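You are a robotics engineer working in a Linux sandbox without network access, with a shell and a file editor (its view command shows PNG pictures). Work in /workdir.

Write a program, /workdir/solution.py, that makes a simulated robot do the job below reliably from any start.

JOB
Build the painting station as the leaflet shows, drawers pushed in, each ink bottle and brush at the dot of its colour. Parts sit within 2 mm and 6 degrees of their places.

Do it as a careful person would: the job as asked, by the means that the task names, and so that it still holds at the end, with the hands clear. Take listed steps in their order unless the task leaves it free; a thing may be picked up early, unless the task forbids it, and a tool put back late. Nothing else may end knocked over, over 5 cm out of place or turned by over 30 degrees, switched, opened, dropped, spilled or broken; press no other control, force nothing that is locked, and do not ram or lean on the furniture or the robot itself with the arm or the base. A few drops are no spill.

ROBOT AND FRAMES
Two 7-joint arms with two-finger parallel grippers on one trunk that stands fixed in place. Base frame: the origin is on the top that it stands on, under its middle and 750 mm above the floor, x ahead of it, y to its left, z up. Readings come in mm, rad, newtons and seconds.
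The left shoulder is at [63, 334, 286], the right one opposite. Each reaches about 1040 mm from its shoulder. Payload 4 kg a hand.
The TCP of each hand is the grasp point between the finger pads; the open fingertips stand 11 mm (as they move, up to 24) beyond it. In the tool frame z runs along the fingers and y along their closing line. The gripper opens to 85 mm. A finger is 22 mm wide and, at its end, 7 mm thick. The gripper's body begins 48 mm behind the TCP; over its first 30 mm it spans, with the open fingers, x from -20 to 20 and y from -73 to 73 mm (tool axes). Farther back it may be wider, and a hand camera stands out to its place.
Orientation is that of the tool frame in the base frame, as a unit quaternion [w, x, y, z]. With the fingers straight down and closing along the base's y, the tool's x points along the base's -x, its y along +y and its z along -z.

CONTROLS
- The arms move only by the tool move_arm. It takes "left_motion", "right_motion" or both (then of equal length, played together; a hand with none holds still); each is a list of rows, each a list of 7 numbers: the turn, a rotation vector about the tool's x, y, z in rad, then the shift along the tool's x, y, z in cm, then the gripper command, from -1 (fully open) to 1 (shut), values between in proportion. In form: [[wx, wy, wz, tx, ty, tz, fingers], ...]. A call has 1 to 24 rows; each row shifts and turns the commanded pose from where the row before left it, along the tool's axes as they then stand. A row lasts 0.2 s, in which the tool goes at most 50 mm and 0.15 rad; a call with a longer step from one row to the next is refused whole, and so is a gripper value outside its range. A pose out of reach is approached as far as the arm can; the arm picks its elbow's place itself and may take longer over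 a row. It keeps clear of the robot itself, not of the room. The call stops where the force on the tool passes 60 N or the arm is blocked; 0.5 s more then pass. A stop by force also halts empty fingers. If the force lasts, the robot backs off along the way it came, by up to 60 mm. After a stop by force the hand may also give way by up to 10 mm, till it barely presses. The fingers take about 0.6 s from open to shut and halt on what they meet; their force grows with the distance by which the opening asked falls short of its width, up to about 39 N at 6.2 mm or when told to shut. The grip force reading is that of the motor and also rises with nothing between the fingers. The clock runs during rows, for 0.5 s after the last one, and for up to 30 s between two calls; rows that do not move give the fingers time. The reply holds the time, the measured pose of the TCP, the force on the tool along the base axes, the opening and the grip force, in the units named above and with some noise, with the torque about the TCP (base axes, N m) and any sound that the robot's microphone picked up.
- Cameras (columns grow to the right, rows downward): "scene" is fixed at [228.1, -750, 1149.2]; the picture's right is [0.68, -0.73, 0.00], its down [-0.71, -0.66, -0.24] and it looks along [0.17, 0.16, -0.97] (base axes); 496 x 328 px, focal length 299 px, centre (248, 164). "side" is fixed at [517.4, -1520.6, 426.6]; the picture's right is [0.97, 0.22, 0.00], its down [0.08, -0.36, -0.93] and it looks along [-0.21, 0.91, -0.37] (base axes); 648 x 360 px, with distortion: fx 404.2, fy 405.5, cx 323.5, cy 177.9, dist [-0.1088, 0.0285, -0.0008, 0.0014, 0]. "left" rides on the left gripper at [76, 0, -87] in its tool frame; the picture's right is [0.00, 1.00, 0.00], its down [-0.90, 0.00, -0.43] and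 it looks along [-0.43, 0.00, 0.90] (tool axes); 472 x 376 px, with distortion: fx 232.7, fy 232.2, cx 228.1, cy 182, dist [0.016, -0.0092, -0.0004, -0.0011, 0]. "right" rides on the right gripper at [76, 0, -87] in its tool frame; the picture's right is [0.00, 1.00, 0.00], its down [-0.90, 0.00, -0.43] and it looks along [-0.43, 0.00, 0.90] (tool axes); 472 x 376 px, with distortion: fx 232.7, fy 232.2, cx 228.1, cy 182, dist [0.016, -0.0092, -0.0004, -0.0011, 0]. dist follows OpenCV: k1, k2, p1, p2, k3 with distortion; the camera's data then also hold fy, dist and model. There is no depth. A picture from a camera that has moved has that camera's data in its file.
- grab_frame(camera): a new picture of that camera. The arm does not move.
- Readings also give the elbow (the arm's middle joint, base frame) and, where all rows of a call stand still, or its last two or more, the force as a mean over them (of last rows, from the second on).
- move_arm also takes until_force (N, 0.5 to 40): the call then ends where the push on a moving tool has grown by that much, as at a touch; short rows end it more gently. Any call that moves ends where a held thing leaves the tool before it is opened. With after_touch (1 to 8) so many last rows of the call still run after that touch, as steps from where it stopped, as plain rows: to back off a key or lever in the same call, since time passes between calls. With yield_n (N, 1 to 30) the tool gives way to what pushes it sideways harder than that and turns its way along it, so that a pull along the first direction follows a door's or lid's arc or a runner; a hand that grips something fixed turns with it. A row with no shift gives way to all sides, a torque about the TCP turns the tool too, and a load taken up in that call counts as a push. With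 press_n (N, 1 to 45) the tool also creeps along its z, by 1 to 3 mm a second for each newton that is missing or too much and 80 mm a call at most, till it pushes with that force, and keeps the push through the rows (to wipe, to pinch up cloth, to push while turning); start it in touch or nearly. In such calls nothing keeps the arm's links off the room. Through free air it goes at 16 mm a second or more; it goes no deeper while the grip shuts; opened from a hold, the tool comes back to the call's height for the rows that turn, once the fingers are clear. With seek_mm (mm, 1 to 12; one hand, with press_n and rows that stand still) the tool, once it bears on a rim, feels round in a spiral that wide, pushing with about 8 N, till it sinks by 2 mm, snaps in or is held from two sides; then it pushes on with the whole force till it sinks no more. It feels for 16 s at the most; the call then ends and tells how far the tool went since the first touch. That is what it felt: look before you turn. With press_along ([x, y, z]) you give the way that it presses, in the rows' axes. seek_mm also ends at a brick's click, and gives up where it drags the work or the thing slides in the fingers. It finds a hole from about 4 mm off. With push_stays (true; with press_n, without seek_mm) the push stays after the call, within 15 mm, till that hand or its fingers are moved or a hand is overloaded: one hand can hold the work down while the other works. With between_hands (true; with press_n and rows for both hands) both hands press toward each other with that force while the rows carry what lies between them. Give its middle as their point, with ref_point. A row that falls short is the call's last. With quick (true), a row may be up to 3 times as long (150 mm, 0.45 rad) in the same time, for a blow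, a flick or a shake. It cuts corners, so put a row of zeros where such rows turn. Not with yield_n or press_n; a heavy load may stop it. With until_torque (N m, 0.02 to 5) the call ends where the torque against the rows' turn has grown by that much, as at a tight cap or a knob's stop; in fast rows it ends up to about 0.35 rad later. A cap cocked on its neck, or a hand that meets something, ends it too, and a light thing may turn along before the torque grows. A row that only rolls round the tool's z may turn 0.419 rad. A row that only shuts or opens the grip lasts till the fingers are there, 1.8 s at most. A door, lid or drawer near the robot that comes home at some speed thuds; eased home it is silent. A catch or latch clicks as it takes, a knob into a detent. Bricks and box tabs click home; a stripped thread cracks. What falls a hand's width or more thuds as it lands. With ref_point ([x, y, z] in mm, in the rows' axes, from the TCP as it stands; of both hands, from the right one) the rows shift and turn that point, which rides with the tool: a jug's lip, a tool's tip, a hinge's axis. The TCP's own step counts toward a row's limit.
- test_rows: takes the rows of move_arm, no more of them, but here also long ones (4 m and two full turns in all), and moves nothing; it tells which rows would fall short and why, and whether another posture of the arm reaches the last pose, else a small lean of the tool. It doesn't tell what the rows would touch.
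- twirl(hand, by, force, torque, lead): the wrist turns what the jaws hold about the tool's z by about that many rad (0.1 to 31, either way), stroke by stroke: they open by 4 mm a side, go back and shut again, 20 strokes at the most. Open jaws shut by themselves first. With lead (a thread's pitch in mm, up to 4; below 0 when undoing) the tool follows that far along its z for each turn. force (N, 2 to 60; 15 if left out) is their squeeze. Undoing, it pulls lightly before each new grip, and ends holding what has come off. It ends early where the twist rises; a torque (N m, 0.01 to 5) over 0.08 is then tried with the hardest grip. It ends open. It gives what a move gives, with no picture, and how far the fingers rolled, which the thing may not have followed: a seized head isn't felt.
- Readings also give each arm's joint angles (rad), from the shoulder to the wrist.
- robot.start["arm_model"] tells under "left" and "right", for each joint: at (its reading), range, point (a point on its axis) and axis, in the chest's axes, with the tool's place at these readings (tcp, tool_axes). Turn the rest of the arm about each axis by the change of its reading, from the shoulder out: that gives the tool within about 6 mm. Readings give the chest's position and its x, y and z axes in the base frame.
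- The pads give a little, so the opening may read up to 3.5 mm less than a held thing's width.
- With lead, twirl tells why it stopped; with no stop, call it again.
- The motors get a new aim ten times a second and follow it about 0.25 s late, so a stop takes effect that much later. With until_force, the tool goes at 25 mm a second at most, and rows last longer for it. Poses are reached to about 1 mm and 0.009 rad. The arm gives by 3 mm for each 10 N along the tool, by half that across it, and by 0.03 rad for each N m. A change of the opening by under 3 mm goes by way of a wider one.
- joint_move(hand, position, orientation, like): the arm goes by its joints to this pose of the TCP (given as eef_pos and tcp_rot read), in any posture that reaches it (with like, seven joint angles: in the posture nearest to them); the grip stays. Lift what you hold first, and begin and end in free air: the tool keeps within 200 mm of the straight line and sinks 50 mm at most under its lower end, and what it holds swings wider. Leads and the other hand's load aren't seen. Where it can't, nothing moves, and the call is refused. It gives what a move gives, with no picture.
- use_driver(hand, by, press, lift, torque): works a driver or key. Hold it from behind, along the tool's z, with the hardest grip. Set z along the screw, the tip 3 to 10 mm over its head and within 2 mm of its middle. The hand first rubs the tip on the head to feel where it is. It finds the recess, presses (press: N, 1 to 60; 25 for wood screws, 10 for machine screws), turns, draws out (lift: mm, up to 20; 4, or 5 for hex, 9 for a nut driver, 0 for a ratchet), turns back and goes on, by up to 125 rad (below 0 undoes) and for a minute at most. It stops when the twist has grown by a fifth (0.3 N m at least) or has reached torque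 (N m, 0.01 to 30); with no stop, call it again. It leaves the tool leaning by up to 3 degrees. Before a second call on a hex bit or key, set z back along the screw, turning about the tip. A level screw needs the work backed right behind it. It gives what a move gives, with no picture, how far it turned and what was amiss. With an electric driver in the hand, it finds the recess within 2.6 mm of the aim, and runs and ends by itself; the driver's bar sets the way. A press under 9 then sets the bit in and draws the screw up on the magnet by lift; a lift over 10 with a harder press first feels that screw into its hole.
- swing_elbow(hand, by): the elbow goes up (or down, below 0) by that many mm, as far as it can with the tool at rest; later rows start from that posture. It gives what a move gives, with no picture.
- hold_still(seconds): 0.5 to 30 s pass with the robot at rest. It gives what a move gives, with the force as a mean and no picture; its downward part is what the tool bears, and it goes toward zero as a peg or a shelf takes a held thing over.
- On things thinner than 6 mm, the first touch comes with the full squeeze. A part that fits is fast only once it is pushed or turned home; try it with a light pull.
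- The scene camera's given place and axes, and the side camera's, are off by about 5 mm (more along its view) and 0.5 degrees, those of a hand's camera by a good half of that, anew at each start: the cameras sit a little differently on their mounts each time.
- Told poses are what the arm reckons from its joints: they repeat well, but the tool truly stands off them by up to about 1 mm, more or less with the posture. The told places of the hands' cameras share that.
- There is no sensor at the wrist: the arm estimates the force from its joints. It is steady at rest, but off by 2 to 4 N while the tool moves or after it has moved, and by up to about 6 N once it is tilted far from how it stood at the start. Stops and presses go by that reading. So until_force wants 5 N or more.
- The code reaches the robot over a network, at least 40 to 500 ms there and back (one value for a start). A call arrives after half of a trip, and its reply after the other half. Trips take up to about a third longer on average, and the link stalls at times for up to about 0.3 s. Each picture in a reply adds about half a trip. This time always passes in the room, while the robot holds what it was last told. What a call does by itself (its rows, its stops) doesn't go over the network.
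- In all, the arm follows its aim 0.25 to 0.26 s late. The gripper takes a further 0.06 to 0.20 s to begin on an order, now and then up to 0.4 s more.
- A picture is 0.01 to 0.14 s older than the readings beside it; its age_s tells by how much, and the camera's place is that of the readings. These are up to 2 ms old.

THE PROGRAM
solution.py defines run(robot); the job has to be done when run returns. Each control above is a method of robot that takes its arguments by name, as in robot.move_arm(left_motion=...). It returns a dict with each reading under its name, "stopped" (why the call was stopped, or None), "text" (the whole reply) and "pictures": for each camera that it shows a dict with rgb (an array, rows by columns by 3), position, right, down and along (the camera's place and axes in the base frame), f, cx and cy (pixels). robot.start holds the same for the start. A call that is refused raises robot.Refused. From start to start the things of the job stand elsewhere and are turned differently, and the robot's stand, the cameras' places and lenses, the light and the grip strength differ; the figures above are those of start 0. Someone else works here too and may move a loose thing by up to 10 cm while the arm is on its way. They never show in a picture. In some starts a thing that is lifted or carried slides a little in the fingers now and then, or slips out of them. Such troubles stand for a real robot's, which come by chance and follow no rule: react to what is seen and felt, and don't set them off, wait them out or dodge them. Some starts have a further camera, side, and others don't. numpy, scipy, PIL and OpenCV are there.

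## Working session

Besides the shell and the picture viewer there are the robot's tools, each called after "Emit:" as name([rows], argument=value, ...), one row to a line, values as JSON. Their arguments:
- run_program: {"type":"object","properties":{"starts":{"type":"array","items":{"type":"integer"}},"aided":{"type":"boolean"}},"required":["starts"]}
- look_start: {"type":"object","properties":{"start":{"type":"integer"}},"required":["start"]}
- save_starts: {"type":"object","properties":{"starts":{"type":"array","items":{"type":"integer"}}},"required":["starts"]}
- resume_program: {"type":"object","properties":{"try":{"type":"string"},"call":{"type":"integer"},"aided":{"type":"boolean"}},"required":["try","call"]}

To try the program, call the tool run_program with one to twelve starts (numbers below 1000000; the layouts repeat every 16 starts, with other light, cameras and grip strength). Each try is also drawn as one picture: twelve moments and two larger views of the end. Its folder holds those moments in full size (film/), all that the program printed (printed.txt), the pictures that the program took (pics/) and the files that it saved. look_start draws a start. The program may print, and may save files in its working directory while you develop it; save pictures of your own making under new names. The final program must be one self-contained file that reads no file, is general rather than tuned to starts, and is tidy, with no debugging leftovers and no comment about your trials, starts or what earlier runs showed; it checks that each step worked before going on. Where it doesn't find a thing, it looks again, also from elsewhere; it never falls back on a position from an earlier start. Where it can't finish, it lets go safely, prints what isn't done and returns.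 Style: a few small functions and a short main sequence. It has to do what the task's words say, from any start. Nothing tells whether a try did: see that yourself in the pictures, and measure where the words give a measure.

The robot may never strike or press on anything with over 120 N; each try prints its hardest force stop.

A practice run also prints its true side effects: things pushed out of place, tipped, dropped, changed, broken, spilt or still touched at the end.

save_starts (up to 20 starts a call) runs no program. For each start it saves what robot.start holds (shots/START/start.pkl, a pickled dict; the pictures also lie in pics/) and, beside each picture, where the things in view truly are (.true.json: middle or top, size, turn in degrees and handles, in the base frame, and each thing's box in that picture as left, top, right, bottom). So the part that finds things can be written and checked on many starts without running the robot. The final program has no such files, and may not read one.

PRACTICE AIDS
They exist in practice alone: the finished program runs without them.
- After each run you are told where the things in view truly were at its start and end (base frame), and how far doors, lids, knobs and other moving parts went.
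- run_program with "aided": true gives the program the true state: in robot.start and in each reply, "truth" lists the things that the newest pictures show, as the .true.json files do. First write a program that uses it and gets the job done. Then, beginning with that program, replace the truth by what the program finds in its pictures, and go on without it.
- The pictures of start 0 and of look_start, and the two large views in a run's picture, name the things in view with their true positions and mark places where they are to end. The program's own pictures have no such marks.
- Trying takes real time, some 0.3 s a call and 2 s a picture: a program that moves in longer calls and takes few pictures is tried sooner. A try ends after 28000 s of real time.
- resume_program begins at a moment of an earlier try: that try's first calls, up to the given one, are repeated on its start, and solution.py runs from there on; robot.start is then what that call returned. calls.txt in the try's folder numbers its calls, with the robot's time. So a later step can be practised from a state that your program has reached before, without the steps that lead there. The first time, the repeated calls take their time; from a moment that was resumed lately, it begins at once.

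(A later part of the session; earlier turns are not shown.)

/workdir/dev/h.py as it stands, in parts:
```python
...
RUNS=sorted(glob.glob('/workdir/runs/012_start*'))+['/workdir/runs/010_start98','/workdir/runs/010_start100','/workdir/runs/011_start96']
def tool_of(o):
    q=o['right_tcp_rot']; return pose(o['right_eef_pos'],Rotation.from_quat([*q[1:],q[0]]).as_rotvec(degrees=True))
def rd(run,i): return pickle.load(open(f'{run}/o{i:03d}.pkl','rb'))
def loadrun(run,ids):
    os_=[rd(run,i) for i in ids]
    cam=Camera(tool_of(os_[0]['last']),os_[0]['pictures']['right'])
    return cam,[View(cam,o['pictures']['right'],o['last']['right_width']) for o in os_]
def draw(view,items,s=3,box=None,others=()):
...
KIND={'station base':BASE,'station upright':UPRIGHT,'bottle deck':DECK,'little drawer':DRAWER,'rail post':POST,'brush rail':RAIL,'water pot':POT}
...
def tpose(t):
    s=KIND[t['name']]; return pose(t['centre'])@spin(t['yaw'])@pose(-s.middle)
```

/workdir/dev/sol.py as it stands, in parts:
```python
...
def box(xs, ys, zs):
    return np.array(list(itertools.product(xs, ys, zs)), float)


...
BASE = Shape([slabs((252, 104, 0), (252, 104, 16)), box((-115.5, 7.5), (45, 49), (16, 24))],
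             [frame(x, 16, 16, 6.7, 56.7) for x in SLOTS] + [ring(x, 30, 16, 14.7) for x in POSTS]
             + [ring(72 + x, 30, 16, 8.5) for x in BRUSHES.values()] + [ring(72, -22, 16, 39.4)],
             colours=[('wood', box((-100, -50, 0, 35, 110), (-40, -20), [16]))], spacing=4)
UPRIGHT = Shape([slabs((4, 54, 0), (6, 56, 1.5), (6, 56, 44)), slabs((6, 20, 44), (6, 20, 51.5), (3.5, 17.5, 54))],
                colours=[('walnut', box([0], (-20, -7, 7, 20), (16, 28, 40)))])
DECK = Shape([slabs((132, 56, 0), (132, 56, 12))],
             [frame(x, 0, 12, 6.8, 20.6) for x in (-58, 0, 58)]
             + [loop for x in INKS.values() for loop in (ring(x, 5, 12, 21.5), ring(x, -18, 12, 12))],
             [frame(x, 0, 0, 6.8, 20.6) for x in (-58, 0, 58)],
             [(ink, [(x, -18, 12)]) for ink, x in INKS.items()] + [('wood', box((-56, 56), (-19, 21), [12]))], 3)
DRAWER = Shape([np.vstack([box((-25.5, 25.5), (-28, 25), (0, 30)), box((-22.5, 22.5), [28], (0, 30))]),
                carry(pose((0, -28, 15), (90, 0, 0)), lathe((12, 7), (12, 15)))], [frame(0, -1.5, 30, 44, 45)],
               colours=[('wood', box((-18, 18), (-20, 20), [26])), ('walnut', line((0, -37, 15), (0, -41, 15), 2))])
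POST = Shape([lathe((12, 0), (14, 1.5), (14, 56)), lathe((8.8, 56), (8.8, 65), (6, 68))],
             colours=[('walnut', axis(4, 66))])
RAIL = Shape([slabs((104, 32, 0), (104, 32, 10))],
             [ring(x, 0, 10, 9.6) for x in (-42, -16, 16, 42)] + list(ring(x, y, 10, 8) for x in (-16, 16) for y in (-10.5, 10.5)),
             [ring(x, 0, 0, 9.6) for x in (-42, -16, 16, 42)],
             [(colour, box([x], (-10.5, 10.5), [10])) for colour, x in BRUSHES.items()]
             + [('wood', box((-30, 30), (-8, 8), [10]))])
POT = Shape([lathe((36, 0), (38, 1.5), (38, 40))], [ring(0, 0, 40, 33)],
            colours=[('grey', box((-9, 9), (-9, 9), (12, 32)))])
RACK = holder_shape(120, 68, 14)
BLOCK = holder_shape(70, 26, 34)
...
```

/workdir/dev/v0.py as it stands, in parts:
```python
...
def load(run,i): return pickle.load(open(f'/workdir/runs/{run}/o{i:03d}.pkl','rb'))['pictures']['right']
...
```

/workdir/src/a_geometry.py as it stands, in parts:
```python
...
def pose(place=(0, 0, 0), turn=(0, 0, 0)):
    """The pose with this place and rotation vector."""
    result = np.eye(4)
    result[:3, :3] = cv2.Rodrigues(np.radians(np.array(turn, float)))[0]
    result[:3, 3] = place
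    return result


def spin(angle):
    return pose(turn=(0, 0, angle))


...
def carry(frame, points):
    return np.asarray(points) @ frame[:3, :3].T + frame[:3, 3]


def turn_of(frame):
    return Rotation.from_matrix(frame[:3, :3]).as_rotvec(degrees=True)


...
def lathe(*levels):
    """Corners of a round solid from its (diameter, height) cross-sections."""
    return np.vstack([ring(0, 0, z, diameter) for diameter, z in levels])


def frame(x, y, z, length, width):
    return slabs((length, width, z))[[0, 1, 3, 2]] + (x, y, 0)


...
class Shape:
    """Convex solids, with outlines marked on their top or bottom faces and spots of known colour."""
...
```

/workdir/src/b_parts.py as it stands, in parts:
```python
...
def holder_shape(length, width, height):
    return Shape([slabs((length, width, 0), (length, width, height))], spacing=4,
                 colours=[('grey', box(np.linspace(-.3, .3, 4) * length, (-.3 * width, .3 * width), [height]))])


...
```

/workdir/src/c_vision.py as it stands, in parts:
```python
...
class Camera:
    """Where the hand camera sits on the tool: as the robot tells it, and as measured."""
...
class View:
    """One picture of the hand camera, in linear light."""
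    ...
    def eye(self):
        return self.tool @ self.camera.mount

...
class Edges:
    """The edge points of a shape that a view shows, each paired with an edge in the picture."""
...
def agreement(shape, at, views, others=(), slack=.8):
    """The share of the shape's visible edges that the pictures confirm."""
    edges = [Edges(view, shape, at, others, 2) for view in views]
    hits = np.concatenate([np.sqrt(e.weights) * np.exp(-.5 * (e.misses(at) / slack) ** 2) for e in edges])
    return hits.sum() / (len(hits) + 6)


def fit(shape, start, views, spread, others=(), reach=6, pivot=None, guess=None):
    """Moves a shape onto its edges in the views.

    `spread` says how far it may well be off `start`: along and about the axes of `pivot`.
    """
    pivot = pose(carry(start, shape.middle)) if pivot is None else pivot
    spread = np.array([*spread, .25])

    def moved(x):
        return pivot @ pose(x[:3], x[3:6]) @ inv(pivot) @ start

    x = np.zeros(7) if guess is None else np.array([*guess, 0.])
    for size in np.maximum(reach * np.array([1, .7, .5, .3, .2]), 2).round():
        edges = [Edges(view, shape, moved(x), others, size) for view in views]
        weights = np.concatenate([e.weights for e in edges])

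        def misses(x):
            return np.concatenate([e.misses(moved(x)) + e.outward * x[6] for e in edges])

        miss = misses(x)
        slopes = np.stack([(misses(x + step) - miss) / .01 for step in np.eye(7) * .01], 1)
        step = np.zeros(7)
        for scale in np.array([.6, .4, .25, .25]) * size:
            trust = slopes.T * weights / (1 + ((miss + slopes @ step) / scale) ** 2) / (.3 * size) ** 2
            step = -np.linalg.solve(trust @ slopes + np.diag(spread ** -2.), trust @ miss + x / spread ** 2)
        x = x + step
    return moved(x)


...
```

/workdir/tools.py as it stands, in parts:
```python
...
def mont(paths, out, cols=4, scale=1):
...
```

```bash
cd /workdir/src && python - <<'E'
s=open('c_vision.py').read()
i=s.index('def fit(')
s=s[:i]+'''def adjust(pair_edges, misses, spread, reach, x=None):
    """Robust least squares for numbers x of the given spread, pairing the edges anew as they come closer."""
    spread = np.array(spread, float)
    x = np.zeros(len(spread)) if x is None else x
    for size in np.maximum(reach * np.array([1, .7, .5, .3, .2, 0]), 2).round():
        edges = pair_edges(x, size)
        weights, miss = np.concatenate([e.weights for e in edges]), misses(x, edges)
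        slopes = np.stack([(misses(x + nudge, edges) - miss) / .01 for nudge in np.eye(len(x)) * .01], 1)
        step = 0 * x
        for scale in np.array([.6, .4, .25, .25]) * size:
            trust = slopes.T * weights / (1 + ((miss + slopes @ step) / scale) ** 2) / (.3 * size) ** 2
            step = -np.linalg.solve(trust @ slopes + np.diag(spread ** -2), trust @ miss + x / spread ** 2)
        x = x + step
    return x


def fit(shape, start, views, spread, others=(), reach=6, pivot=None, guess=(0,) * 6):
    """Moves a shape onto its edges; `spread` is how far it may well be off, along and about the axes of `pivot`."""
    pivot = pose(carry(start, shape.middle)) if pivot is None else pivot

    def moved(x):
        return pivot @ pose(x[:3], x[3:6]) @ inv(pivot) @ start

    def misses(x, edges):
        return np.concatenate([e.misses(moved(x)) + e.outward * x[6] for e in edges])

    return moved(adjust(lambda x, size: [Edges(view, shape, moved(x), others, size) for view in views],
                        misses, (*spread, .25), reach, np.array([*guess, 0.])))


def calibrate(camera, views, base):
    """Measures the camera's mount from views of the base that differ by a roll of the wrist."""
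    def moved(x):
        camera.mount = camera.told @ pose(x[:3], x[3:6])
        return pose((*x[6:8], 0)) @ base @ pose(turn=x[8:])

    def misses(x, edges):
        at = moved(x)
        return np.concatenate([e.misses(at) for e in edges])

    return moved(adjust(lambda x, size: [Edges(view, BASE, moved(x), (), size) for view in views],
                        misses, (2, 2, 4, .2, .2, .2, 10, 10, .3, .3, 3), 14))


'''
open('c_vision.py','w').write(s)
E
cd ../dev && cat > t1.py <<'E'
from h import *
D={}
for run in RUNS:
    t0=time.time()
    cam,views=loadrun(run,[0,1,2,3,4,5,6,7,9,10,11,12]); T=rd(run,8)['truth']
    b=[t for t in T if t['name']=='station base'][0]
    base=tpose(b); base=pose((0,0,9-base[2,3]))@base
    base=fit(BASE,base,views[:8],(5,5,.001,.001,.001,3))
    base=calibrate(cam,views[8:],base); d=inv(cam.told)@cam.mount
    errs=[]
    for v in views[:8]:
        if agreement(BASE,base,[v],slack=3)>.6 and len(Edges(v,BASE,base,(),2).points)>250: errs.append(carry(fit(BASE,base,[v],(3,3,3,1,1,1)),BASE.middle)-carry(base,BASE.middle))
    print(run[-3:],d[:3,3],turn_of(d),carry(base,BASE.middle)-b['centre'],np.array([agreement(BASE,base,[v]) for v in views[8:]]),turn_of(base@spin(-b['yaw'])),*errs)
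    D[run]=cam.mount
pickle.dump(D,open('mounts.pkl','wb'))
E
python t1.py
```

```text
101 [-0.25 -0.19 -2.89] [-0.1  -0.05 -0.09] [ 0.7  -1.31 -0.  ] [0.95 0.93 0.92 0.9 ] [-0.06 -0.01  0.21] [ 0.08 -1.25  0.19] [-0.   -0.06 -0.03] [-0.57 -0.27  0.25] [-1.34 -0.73 -0.47] [-0.75  0.3   0.56] [-0.06  0.65  0.72] [0.67 0.47 0.46] [ 1.47 -0.01  0.56]
102 [-0.1   0.7  -3.96] [-0.11 -0.01 -0.01] [-0.58  0.45 -0.  ] [0.93 0.94 0.96 0.92] [0.05 0.07 0.29] [0.1  0.27 0.64] [0.14 0.39 0.66] [-0.2   0.31 -0.17] [-1.15 -0.59 -1.57] [-0.13  0.32 -0.29] [0.8 0.2 1. ] [0.12 0.12 0.61]
103 [2.29 0.66 1.03] [0.01 0.22 0.1 ] [0.23 0.4  0.  ] [0.94 0.94 0.93 0.95] [ 0.06 -0.08  0.44] [-1.4   0.08 -0.44] [-0.02 -0.17  0.06] [ 0.94 -1.07 -0.45] [-1.42 -3.1  -1.14] [ 3.04 -1.53  0.5 ] [ 0.15 -2.   -1.01] [ 0.5  -1.21  0.23] [-0.5  -1.46 -0.33]
104 [ 1.82  1.38 -7.53] [-0.1   0.08 -0.03] [-0.14  0.02 -0.  ] [0.87 0.9  0.94 0.94] [ 0.05 -0.26 -0.11] [-0.71 -0.11 -0.44] [-0.18  0.19 -0.11] [ 0.06  0.09 -0.35] [0.71 0.1  0.08] [-0.27  0.14 -0.28] [-0.54 -0.15  0.16]
105 [-0.78  0.6   3.04] [-0.16  0.1   0.07] [-0.78 -0.    0.  ] [0.94 0.93 0.92 0.95] [ 0.05 -0.01 -0.35] [-0.13  0.48  0.16] [-0.11  0.38 -0.12] [ 0.2  -0.8  -0.99] [ 0.48 -0.05 -0.36] [ 0.1   0.26 -0.08] [-0.3   0.6   0.17] [-0.22  0.19  0.33]
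106 [ 1.2  -0.93 -3.03] [-0.05  0.02 -0.  ] [ 0.16  0.75 -0.  ] [0.94 0.94 0.95 0.92] [ 0.04 -0.08 -0.24] [-0.09 -0.    0.34] [-0.35 -0.08  0.02] [-0.87  0.51 -0.  ] [-0.31  0.56  0.31] [0.27 0.61 0.11] [ 0.76  0.93 -0.21]
107 [0.4  0.58 6.11] [0.02 0.21 0.08] [ 0.16 -0.71  0.  ] [0.93 0.93 0.94 0.93] [-0.06 -0.04  0.36] [ 0.12  0.4  -1.07] [ 0.32  0.34 -0.26] [ 0.31  0.48 -0.28] [ 0.14 -0.16 -0.37] [ 1.24  0.83 -0.61] [0.89 0.16 0.2 ] [ 0.35 -0.16 -0.87] [-0.8   0.37 -2.23]
108 [ 1.76  1.03 -1.66] [-0.06  0.03 -0.02] [-0.36 -0.01 -0.  ] [0.96 0.96 0.95 0.95] [ 0.04  0.07 -0.17] [ 0.75  0.53 -0.52] [-0.   -0.12 -0.15] [-0.48 -0.89 -0.27] [-0.36 -0.27  0.06] [0.05 0.1  0.09] [1.16 0.2  0.19] [-1.21  3.31 -2.86]
109 [-0.54  0.63 -1.98] [0.07 0.1  0.06] [ 0.62 -0.48 -0.  ] [0.92 0.94 0.95 0.93] [-0.11 -0.07  0.29] [-0.45 -0.08  0.06] [-0.17  0.08  0.36] [-0.02  0.19 -0.25] [1.19 1.1  0.3 ] [0.04 0.64 0.37] [ 0.35  0.34 -0.08] [-0.34  0.54 -0.67]
110 [ 2.63  1.55 -8.85] [-0.17 -0.03 -0.09] [ 1.38  0.11 -0.  ] [0.91 0.84 0.85 0.92] [-0.04  0.07  0.49] [-1.06 -0.09 -0.7 ] [ 0.19 -0.33 -0.06] [1.97 0.08 0.1 ] [ 1.76 -0.66 -0.19] [ 0.76 -0.05  0.61] [-0.46 -0.73 -0.17] [-0.58 -0.41 -0.88]
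t97 [ 0.57 -1.61  1.65] [-0.03 -0.06 -0.05] [0.11 0.28 0.  ] [0.94 0.93 0.93 0.91] [ 0.05 -0.12  0.21] [-0.87  5.86 -5.32] [-0.51  0.36  0.41] [ 0.55  0.38 -0.62] [ 1.3   0.42 -1.14] [ 2.28  0.01 -0.17] [ 0.83 -0.37 -0.4 ] [ 0.24 -0.17  0.39] [-1.88  0.78 -0.81]
t99 [-0.74  0.7  -3.43] [0.09 0.16 0.04] [-0.65  0.1  -0.  ] [0.91 0.89 0.94 0.91] [-0.01 -0.08 -0.59] [ 0.76 -0.61  0.16] [ 0.14 -0.09  0.13] [-0.72 -0.32 -0.2 ] [ 0.01  0.33 -0.17] [0.1  0.61 0.31] [0.18 0.63 0.01] [ 1.14  0.49 -1.74]
t98 [ 0.45  0.49 -3.95] [ 0.02 -0.01 -0.02] [-0.01 -0.57 -0.  ] [0.93 0.94 0.95 0.91] [-0.02  0.09 -0.05] [ 0.14  0.24 -0.14] [-0.29  0.08  0.6 ] [ 0.1  -0.37  0.44] [-0.03  0.2   0.48] [0.08 0.19 0.35] [0.33 0.05 0.15]
100 [ 1.99 -0.85 -6.94] [-0.08  0.1   0.01] [-0.29 -0.07 -0.  ] [0.95 0.94 0.93 0.91] [-0.12 -0.   -0.07] [-0.08  0.08  0.12] [ 0.26  0.14 -0.06] [-0.02 -0.26 -0.11] [ 0.47 -0.06  0.49] [ 0.55 -0.03  0.28] [ 0.27  0.31 -0.2 ] [ 0.17  0.07 -0.34]
t96 [-1.79  0.57  2.83] [-0.21  0.2   0.12] [-0.16  0.56  0.  ] [0.95 0.94 0.96 0.94] [ 0.06  0.04 -0.37] [ 0.76 -0.63  1.18] [0.34 0.13 0.81] [0.35 0.3  0.15] [ 0.56  0.37 -0.03] [ 0.48  0.31 -0.27] [0.8  0.59 0.51] [-0.16  0.98 -0.25]
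```

```bash
cd /workdir/dev && cat > t2.py <<'E'
from h import *
# close-up overlays
def cal(run,ids,base):
    cam,v=loadrun(run,ids); return cam,v
cam,V=loadrun('/workdir/runs/005_start1',range(22))
base=pose((275,-600,9))@spin(90)
c=np.load('c005.npy'); cam.mount=cam.told@pose(c[:3],np.degrees(c[3:6]))
ims=[]
def show(shape,start,ids,spread=(3,3,.5,.3,.3,3),others=(),r=70):
    at=fit(shape,start,[V[i] for i in ids],spread,others)
    print(carry(at,shape.middle),turn_of(at),[round(float(agreement(shape,at,[V[i]],others)),2) for i in ids])
    for i in ids[:2]:
        a=fit(shape,at,[V[i]],(1,1,1,.1,.1,.1),others,3)
        ims.append(cv2.resize(draw(V[i],[(shape,a)],4,(carry(at,shape.middle),r),others),(470,470),interpolation=cv2.INTER_AREA))
    return at
def P(shape,c,yaw): return pose(c)@spin(yaw)@pose(-shape.middle)
show(DECK,P(DECK,(409,-627,15),-121),[4,5],r=110)
show(RAIL,P(RAIL,(381,-415,14),18),[6,7],r=90)
show(DRAWER,P(DRAWER,(305,-789,24),-74),[8,9,12,13],r=65)
ups=[(UPRIGHT,P(UPRIGHT,(195,y,40),90)) for y in(-880,-835,-790)]
show(UPRIGHT,ups[0][1],[11,12,10,13],others=ups[1:])
show(RACK,pose((195,-835,9))@spin(90),[10,12,11,13],others=ups,r=100)
show(BLOCK,pose((185,-343.5,9))@spin(90),[20,21],r=70)
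show(POT,P(POT,(207,-256,29),0),[20,21],r=50)
show(POST,P(POST,(270,-410,43),0),[16,20,21],r=60)
b=KIND['purple ink bottle']; show(b,P(b,(379,-912,44.5),0),[13,12],r=60)
b=KIND['red mop brush']; show(b,pose((185,-321,13)),[20,21],r=90)
mont(ims,'/workdir/v/a.png',4)
E
python t2.py
```

```text
Traceback (most recent call last):
  File "/workdir/dev/t2.py", line 5, in <module>
    cam,V=loadrun('/workdir/runs/005_start1',range(22))
          ~~~~~~~^^^^^^^^^^^^^^^^^^^^^^^^^^^^^^^^^^^^^^
  File "/workdir/dev/h.py", line 19, in loadrun
    cam=Camera(tool_of(os_[0]['last']),os_[0]['pictures']['right'])
                       ~~~~~~^^^^^^^^
KeyError: 'last'
```

View /workdir/v/a.png

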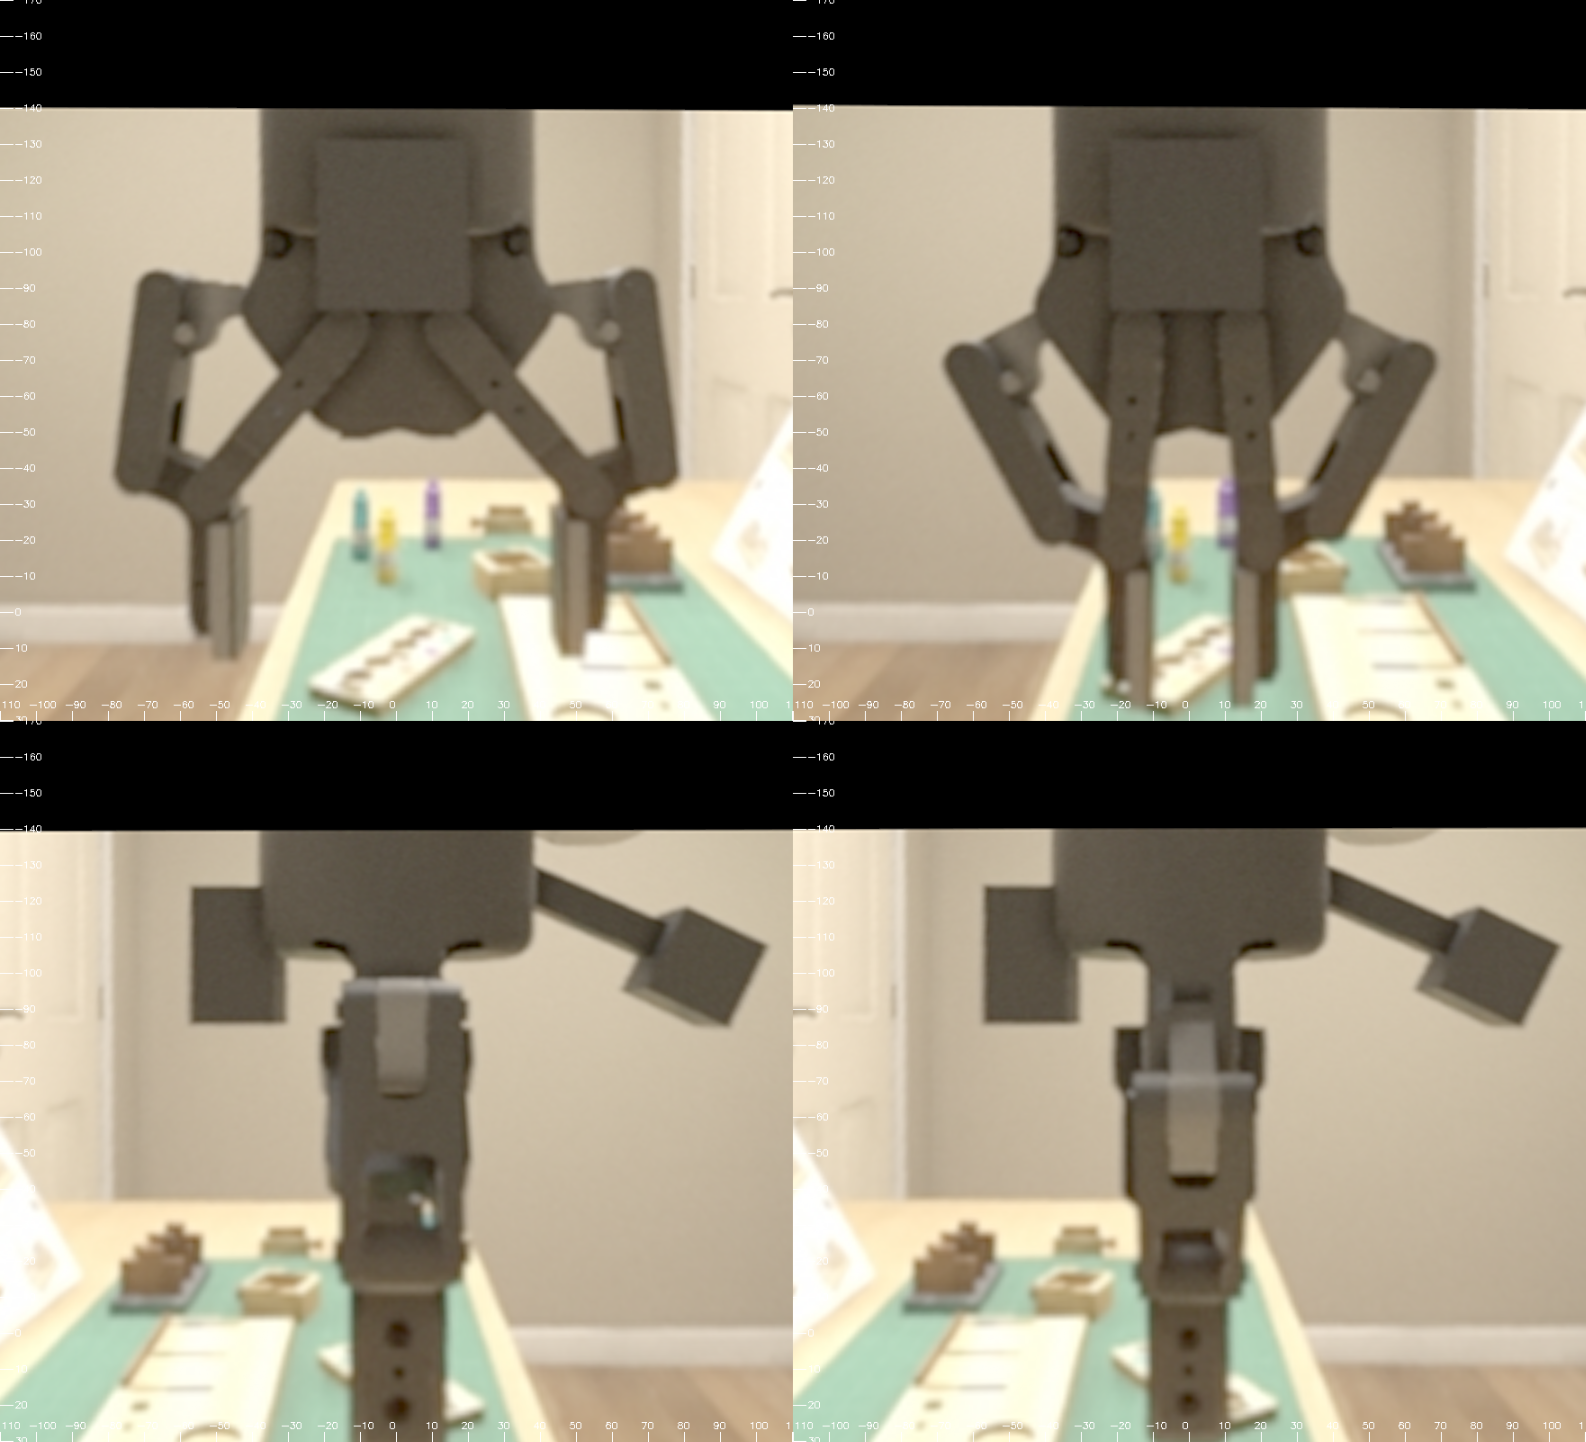

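```bash
cd /workdir/dev && python - <<'E'
s=open('h.py').read()
s=s.replace("""    cam=Camera(tool_of(os_[0]['last']),os_[0]['pictures']['right'])
    return cam,[View(cam,o['pictures']['right'],o['last']['right_width']) for o in os_]""","""    st=pickle.load(open('/workdir/shots/1/start.pkl','rb'))
    cam=Camera(tool_of(os_[0]['last']),os_[0]['pictures']['right']) if 'last' in os_[0] else Camera(tool_of(st),st['pictures']['right'])
    return cam,[View(cam,o['pictures']['right'],o['last']['right_width'] if 'last' in o else 85) for o in os_]""")
open('h.py','w').write(s)
E
python t2.py && echo done
```

```text
[ 409.51 -627.48   14.07] [   0.08    0.08 -120.52] [0.89, 0.89]
[ 381.42 -415.49   13.83] [-0.39 -0.   17.62] [0.76, 0.78]
[ 304.65 -789.88   22.55] [ -0.37   0.02 -74.44] [0.72, 0.68, 0.72, 0.86]
[ 194.68 -880.9    38.28] [-0.22  0.24 89.91] [0.63, 0.57, 0.68, 0.57]
[ 194.71 -835.74   14.56] [-0.04  0.07 90.06] [0.76, 0.78, 0.69, 0.86]
[ 187.12 -340.38   26.33] [ 0.11 -0.24 89.61] [0.39, 0.46]
[ 207.76 -256.67   29.43] [0.28 0.38 1.84] [0.8, 0.88]
[ 269.9  -409.33   41.52] [ 0.21  0.1  -2.08] [0.62, 0.85, 0.76]
[ 379.17 -912.67   44.68] [ 0.   -0.04  1.47] [0.6, 0.44]
[ 185.63 -321.04   92.16] [ 0.08 -0.23 -0.69] [0.6, 0.55]
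done
```

View /workdir/v/a.png

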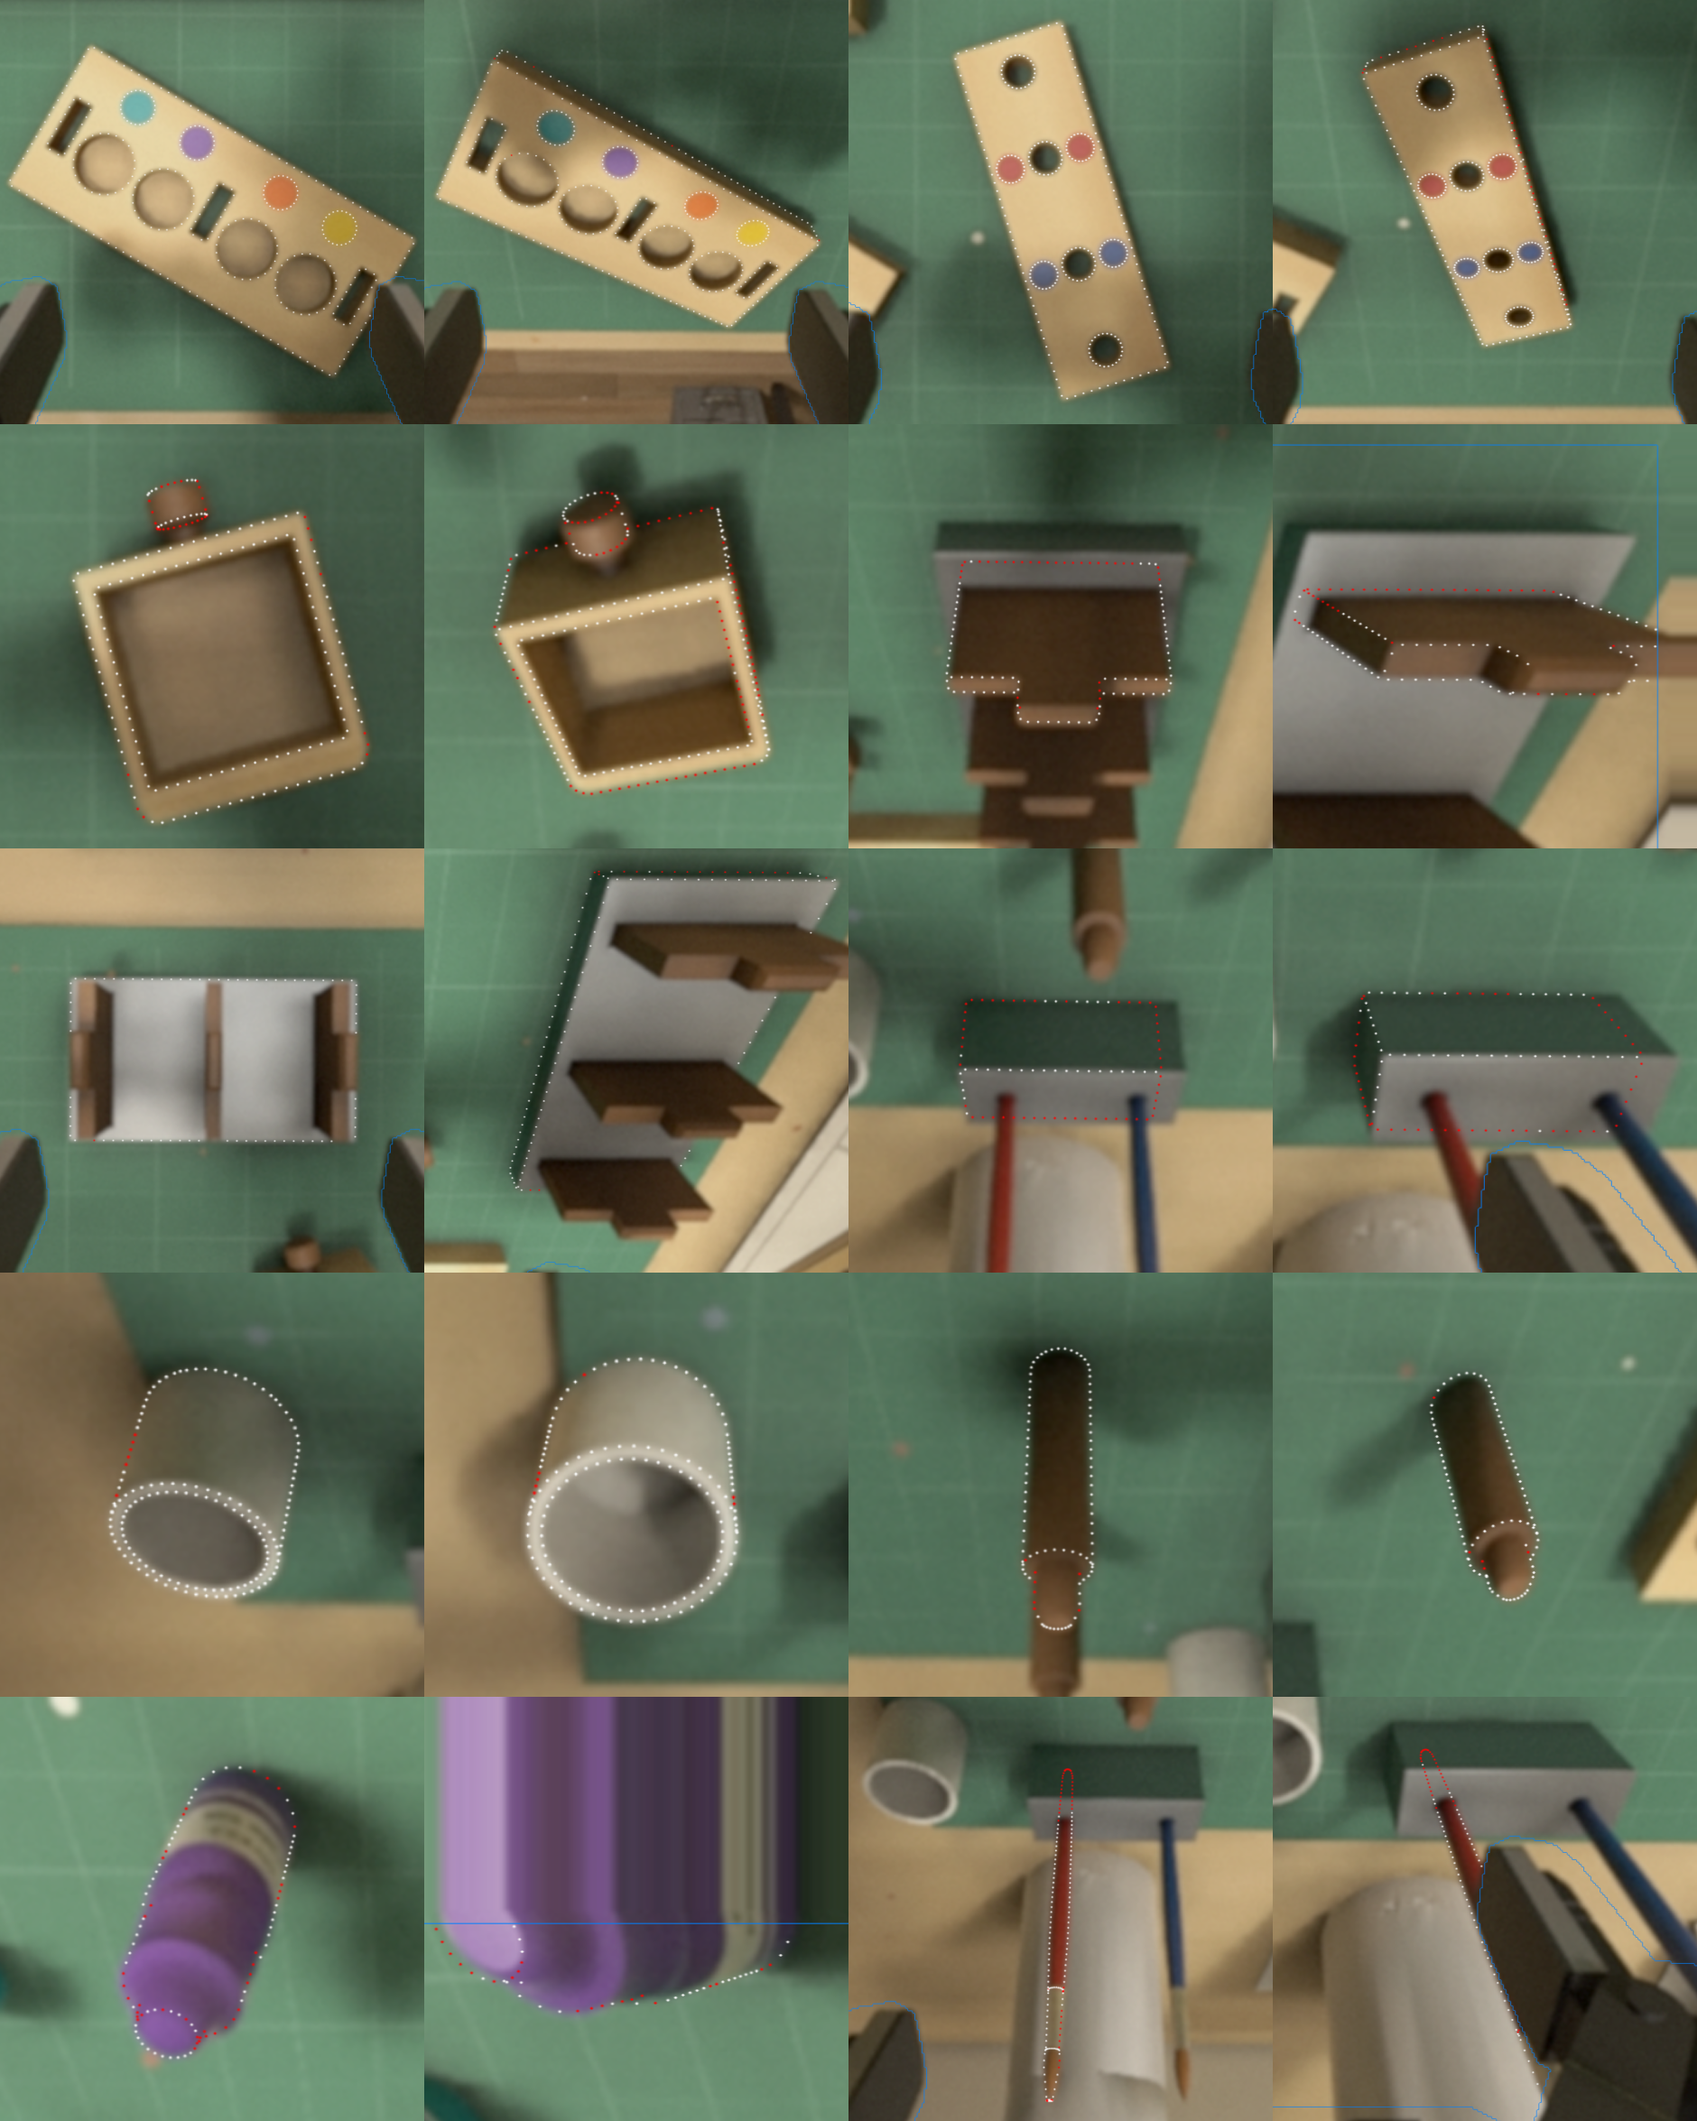

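```bash
cd /workdir/dev && cat > dims.py <<'E'
from h import *
def tune(name,make,q,cases,steps=(1,.5,.25),spread=(2,2,2,.3,.3,2)):
    q=dict(q); poses=[c[1] for c in cases]
    def score(q,upd=False):
        s=make(**q); tot=0
        for k,(vs,at,others) in enumerate(cases):
            a=fit(s,poses[k],vs,spread,others,3)
            if upd: poses[k]=a
            for v in vs:
                e=Edges(v,s,a,others,2); m=e.misses(a)
                tot+=(e.weights*np.exp(-.5*(m/.4)**2)).sum()/(len(m)+1)
        return tot/sum(len(c[0]) for c in cases)
    score(q,True); best=b0=score(q,True)
    for st in steps:
        for k in q:
            for d in (st,-st):
                n=0
                while n<8:
                    r={**q,k:q[k]+d}; s=score(r)
                    if s>best+1e-3: q,best=r,s; n+=1; score(q,True)
                    else: break
                if n: break
    print(name,round(b0,3),round(best,3),{k:round(v,2) for k,v in q.items()},flush=True)
    return q
def P(shape,c,yaw): return pose(c)@spin(yaw)@pose(-shape.middle)
E
cat > t3.py <<'E'
from dims import *
cam,V=loadrun('/workdir/runs/005_start1',range(22)); c=np.load('c005.npy'); cam.mount=cam.told@pose(c[:3],np.degrees(c[3:6]))
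cam9,W=loadrun('/workdir/runs/009_start1',[8,9,13,14,18,19,20,27,28,29]); cam9.mount=cam.mount
cam7,X=loadrun('/workdir/runs/013_start7',[1,3,5,6,7,8,10,12,13,16,17])
if sys.argv[1]=='a':
  def drawer(rear,ch,chx,k0,k1,kd,kz,iw,i0,i1,h):
    return Shape([np.vstack([box((-25.5,25.5),(-28,rear-ch),(0,h)),box((-25.5+chx,25.5-chx),[rear],(0,h))]),carry(pose((0,-28,kz),(90,0,0)),lathe((kd,k0),(kd,k1)))],[frame(0,(i0+i1)/2,h,iw,i1-i0)])
  at=P(DRAWER,(305,-789.5,24),-74)
  tune('drawer',drawer,dict(rear=28,ch=3,chx=3,k0=7,k1=15,kd=12,kz=15,iw=44,i0=-24,i1=21,h=30),[([v],at,()) for v in (V[8],V[9],V[12],V[13],W[7],W[8],V[10])])
  tune('block',lambda l,w,h:holder_shape(l,w,h),dict(l=80,w=30,h=34),[([v],pose((185,-343.5,9))@spin(90),()) for v in (V[20],V[21],V[17],X[3],X[4],X[8])],spread=(3,3,3,.3,.3,1))
else:
  def bottle(f,fh,hb,dn,hn,dc,dc2,hc,dz,hz,dt):
    return Shape([lathe((f,0),(20.4,fh),(20.4,hb),(dn,hn)),lathe((dn,hn),(dc,hn+3),(dc2,hc),(dz,hz)),lathe((dz-.2,hz),(dt,71))])
  tune('bottle',bottle,dict(f=18,fh=2,hb=41.5,dn=17,hn=44.5,dc=18,dc2=17.2,hc=60.5,dz=10,hz=66,dt=8.6),
     [([V[13]],pose((379,-912,9)),()),([V[13]],pose((451,-875,9)),()),([V[12]],pose((423,-808,9)),()),([W[4]],pose((399,-305,9)),()),([W[5]],pose((399,-305,9)),()),([X[0]],pose((482,-278,9)),())],spread=(3,3,3,.3,.3,.1))
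  def post(f,fh,hs,dp,hp,dt): return Shape([lathe((f,0),(14,fh),(14,hs)),lathe((dp,hs),(dp,hp),(dt,68))])
  tune('post',post,dict(f=12,fh=1.5,hs=56,dp=8.8,hp=65,dt=6),[([v],pose((270,y,9)),()) for v,y in ((W[2],-410),(W[3],-410),(W[3],-350),(V[21],-350),(X[2],-350),(X[2],-410),(X[5],-350))],spread=(3,3,3,.3,.3,.1))
E
python t3.py a & python t3.py b; wait
```

```text
bottle 0.413 0.646 {'f': 20, 'fh': 7, 'hb': 38.5, 'dn': 19, 'hn': 44.5, 'dc': 16, 'dc2': 18.2, 'hc': 60.5, 'dz': 12.75, 'hz': 66, 'dt': 7.6}
drawer 0.537 0.747 {'rear': 28.5, 'ch': 3.75, 'chx': 2.0, 'k0': 7, 'k1': 15, 'kd': 13, 'kz': 14.75, 'iw': 45.5, 'i0': -24, 'i1': 21.75, 'h': 29.5}
block 0.554 0.703 {'l': 77.75, 'w': 29.5, 'h': 34.5}
post 0.554 0.619 {'f': 13, 'fh': 1.5, 'hs': 57.5, 'dp': 9.05, 'hp': 65.75, 'dt': 7}
```

```bash
cd /workdir/dev && cat > t4.py <<'E'
from dims import *
c=np.load('c005.npy')
cam9,W=loadrun('/workdir/runs/009_start1',[18,19,20]); cam9.mount=cam9.told@pose(c[:3],np.degrees(c[3:6]))
cam7,X=loadrun('/workdir/runs/013_start7',[1,10])
s=KIND['orange ink bottle']; ims=[]
for v,at in ((W[0],pose((399,-305,9))),(W[1],pose((399,-305,9))),(X[0],pose((482,-278,9))),(X[1],pose((400,-808,9)))):
    a=fit(s,at,[v],(3,3,3,.3,.3,.1)); print(a[:3,3])
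    r=85 if v in X else 60
    im=draw(v,[(s,a)],8,(carry(a,s.middle+[0,0,5]),r)); ims.append(cv2.resize(im,(900,900),interpolation=cv2.INTER_AREA)[:,220:680])
mont(ims,'/workdir/v/a.png',4)
E
python t4.py
```

```text
[ 400.41 -306.4     9.33]
[ 400.03 -306.51    8.17]
[ 485.26 -277.05    9.81]
[ 400.08 -808.21    9.4 ]
```

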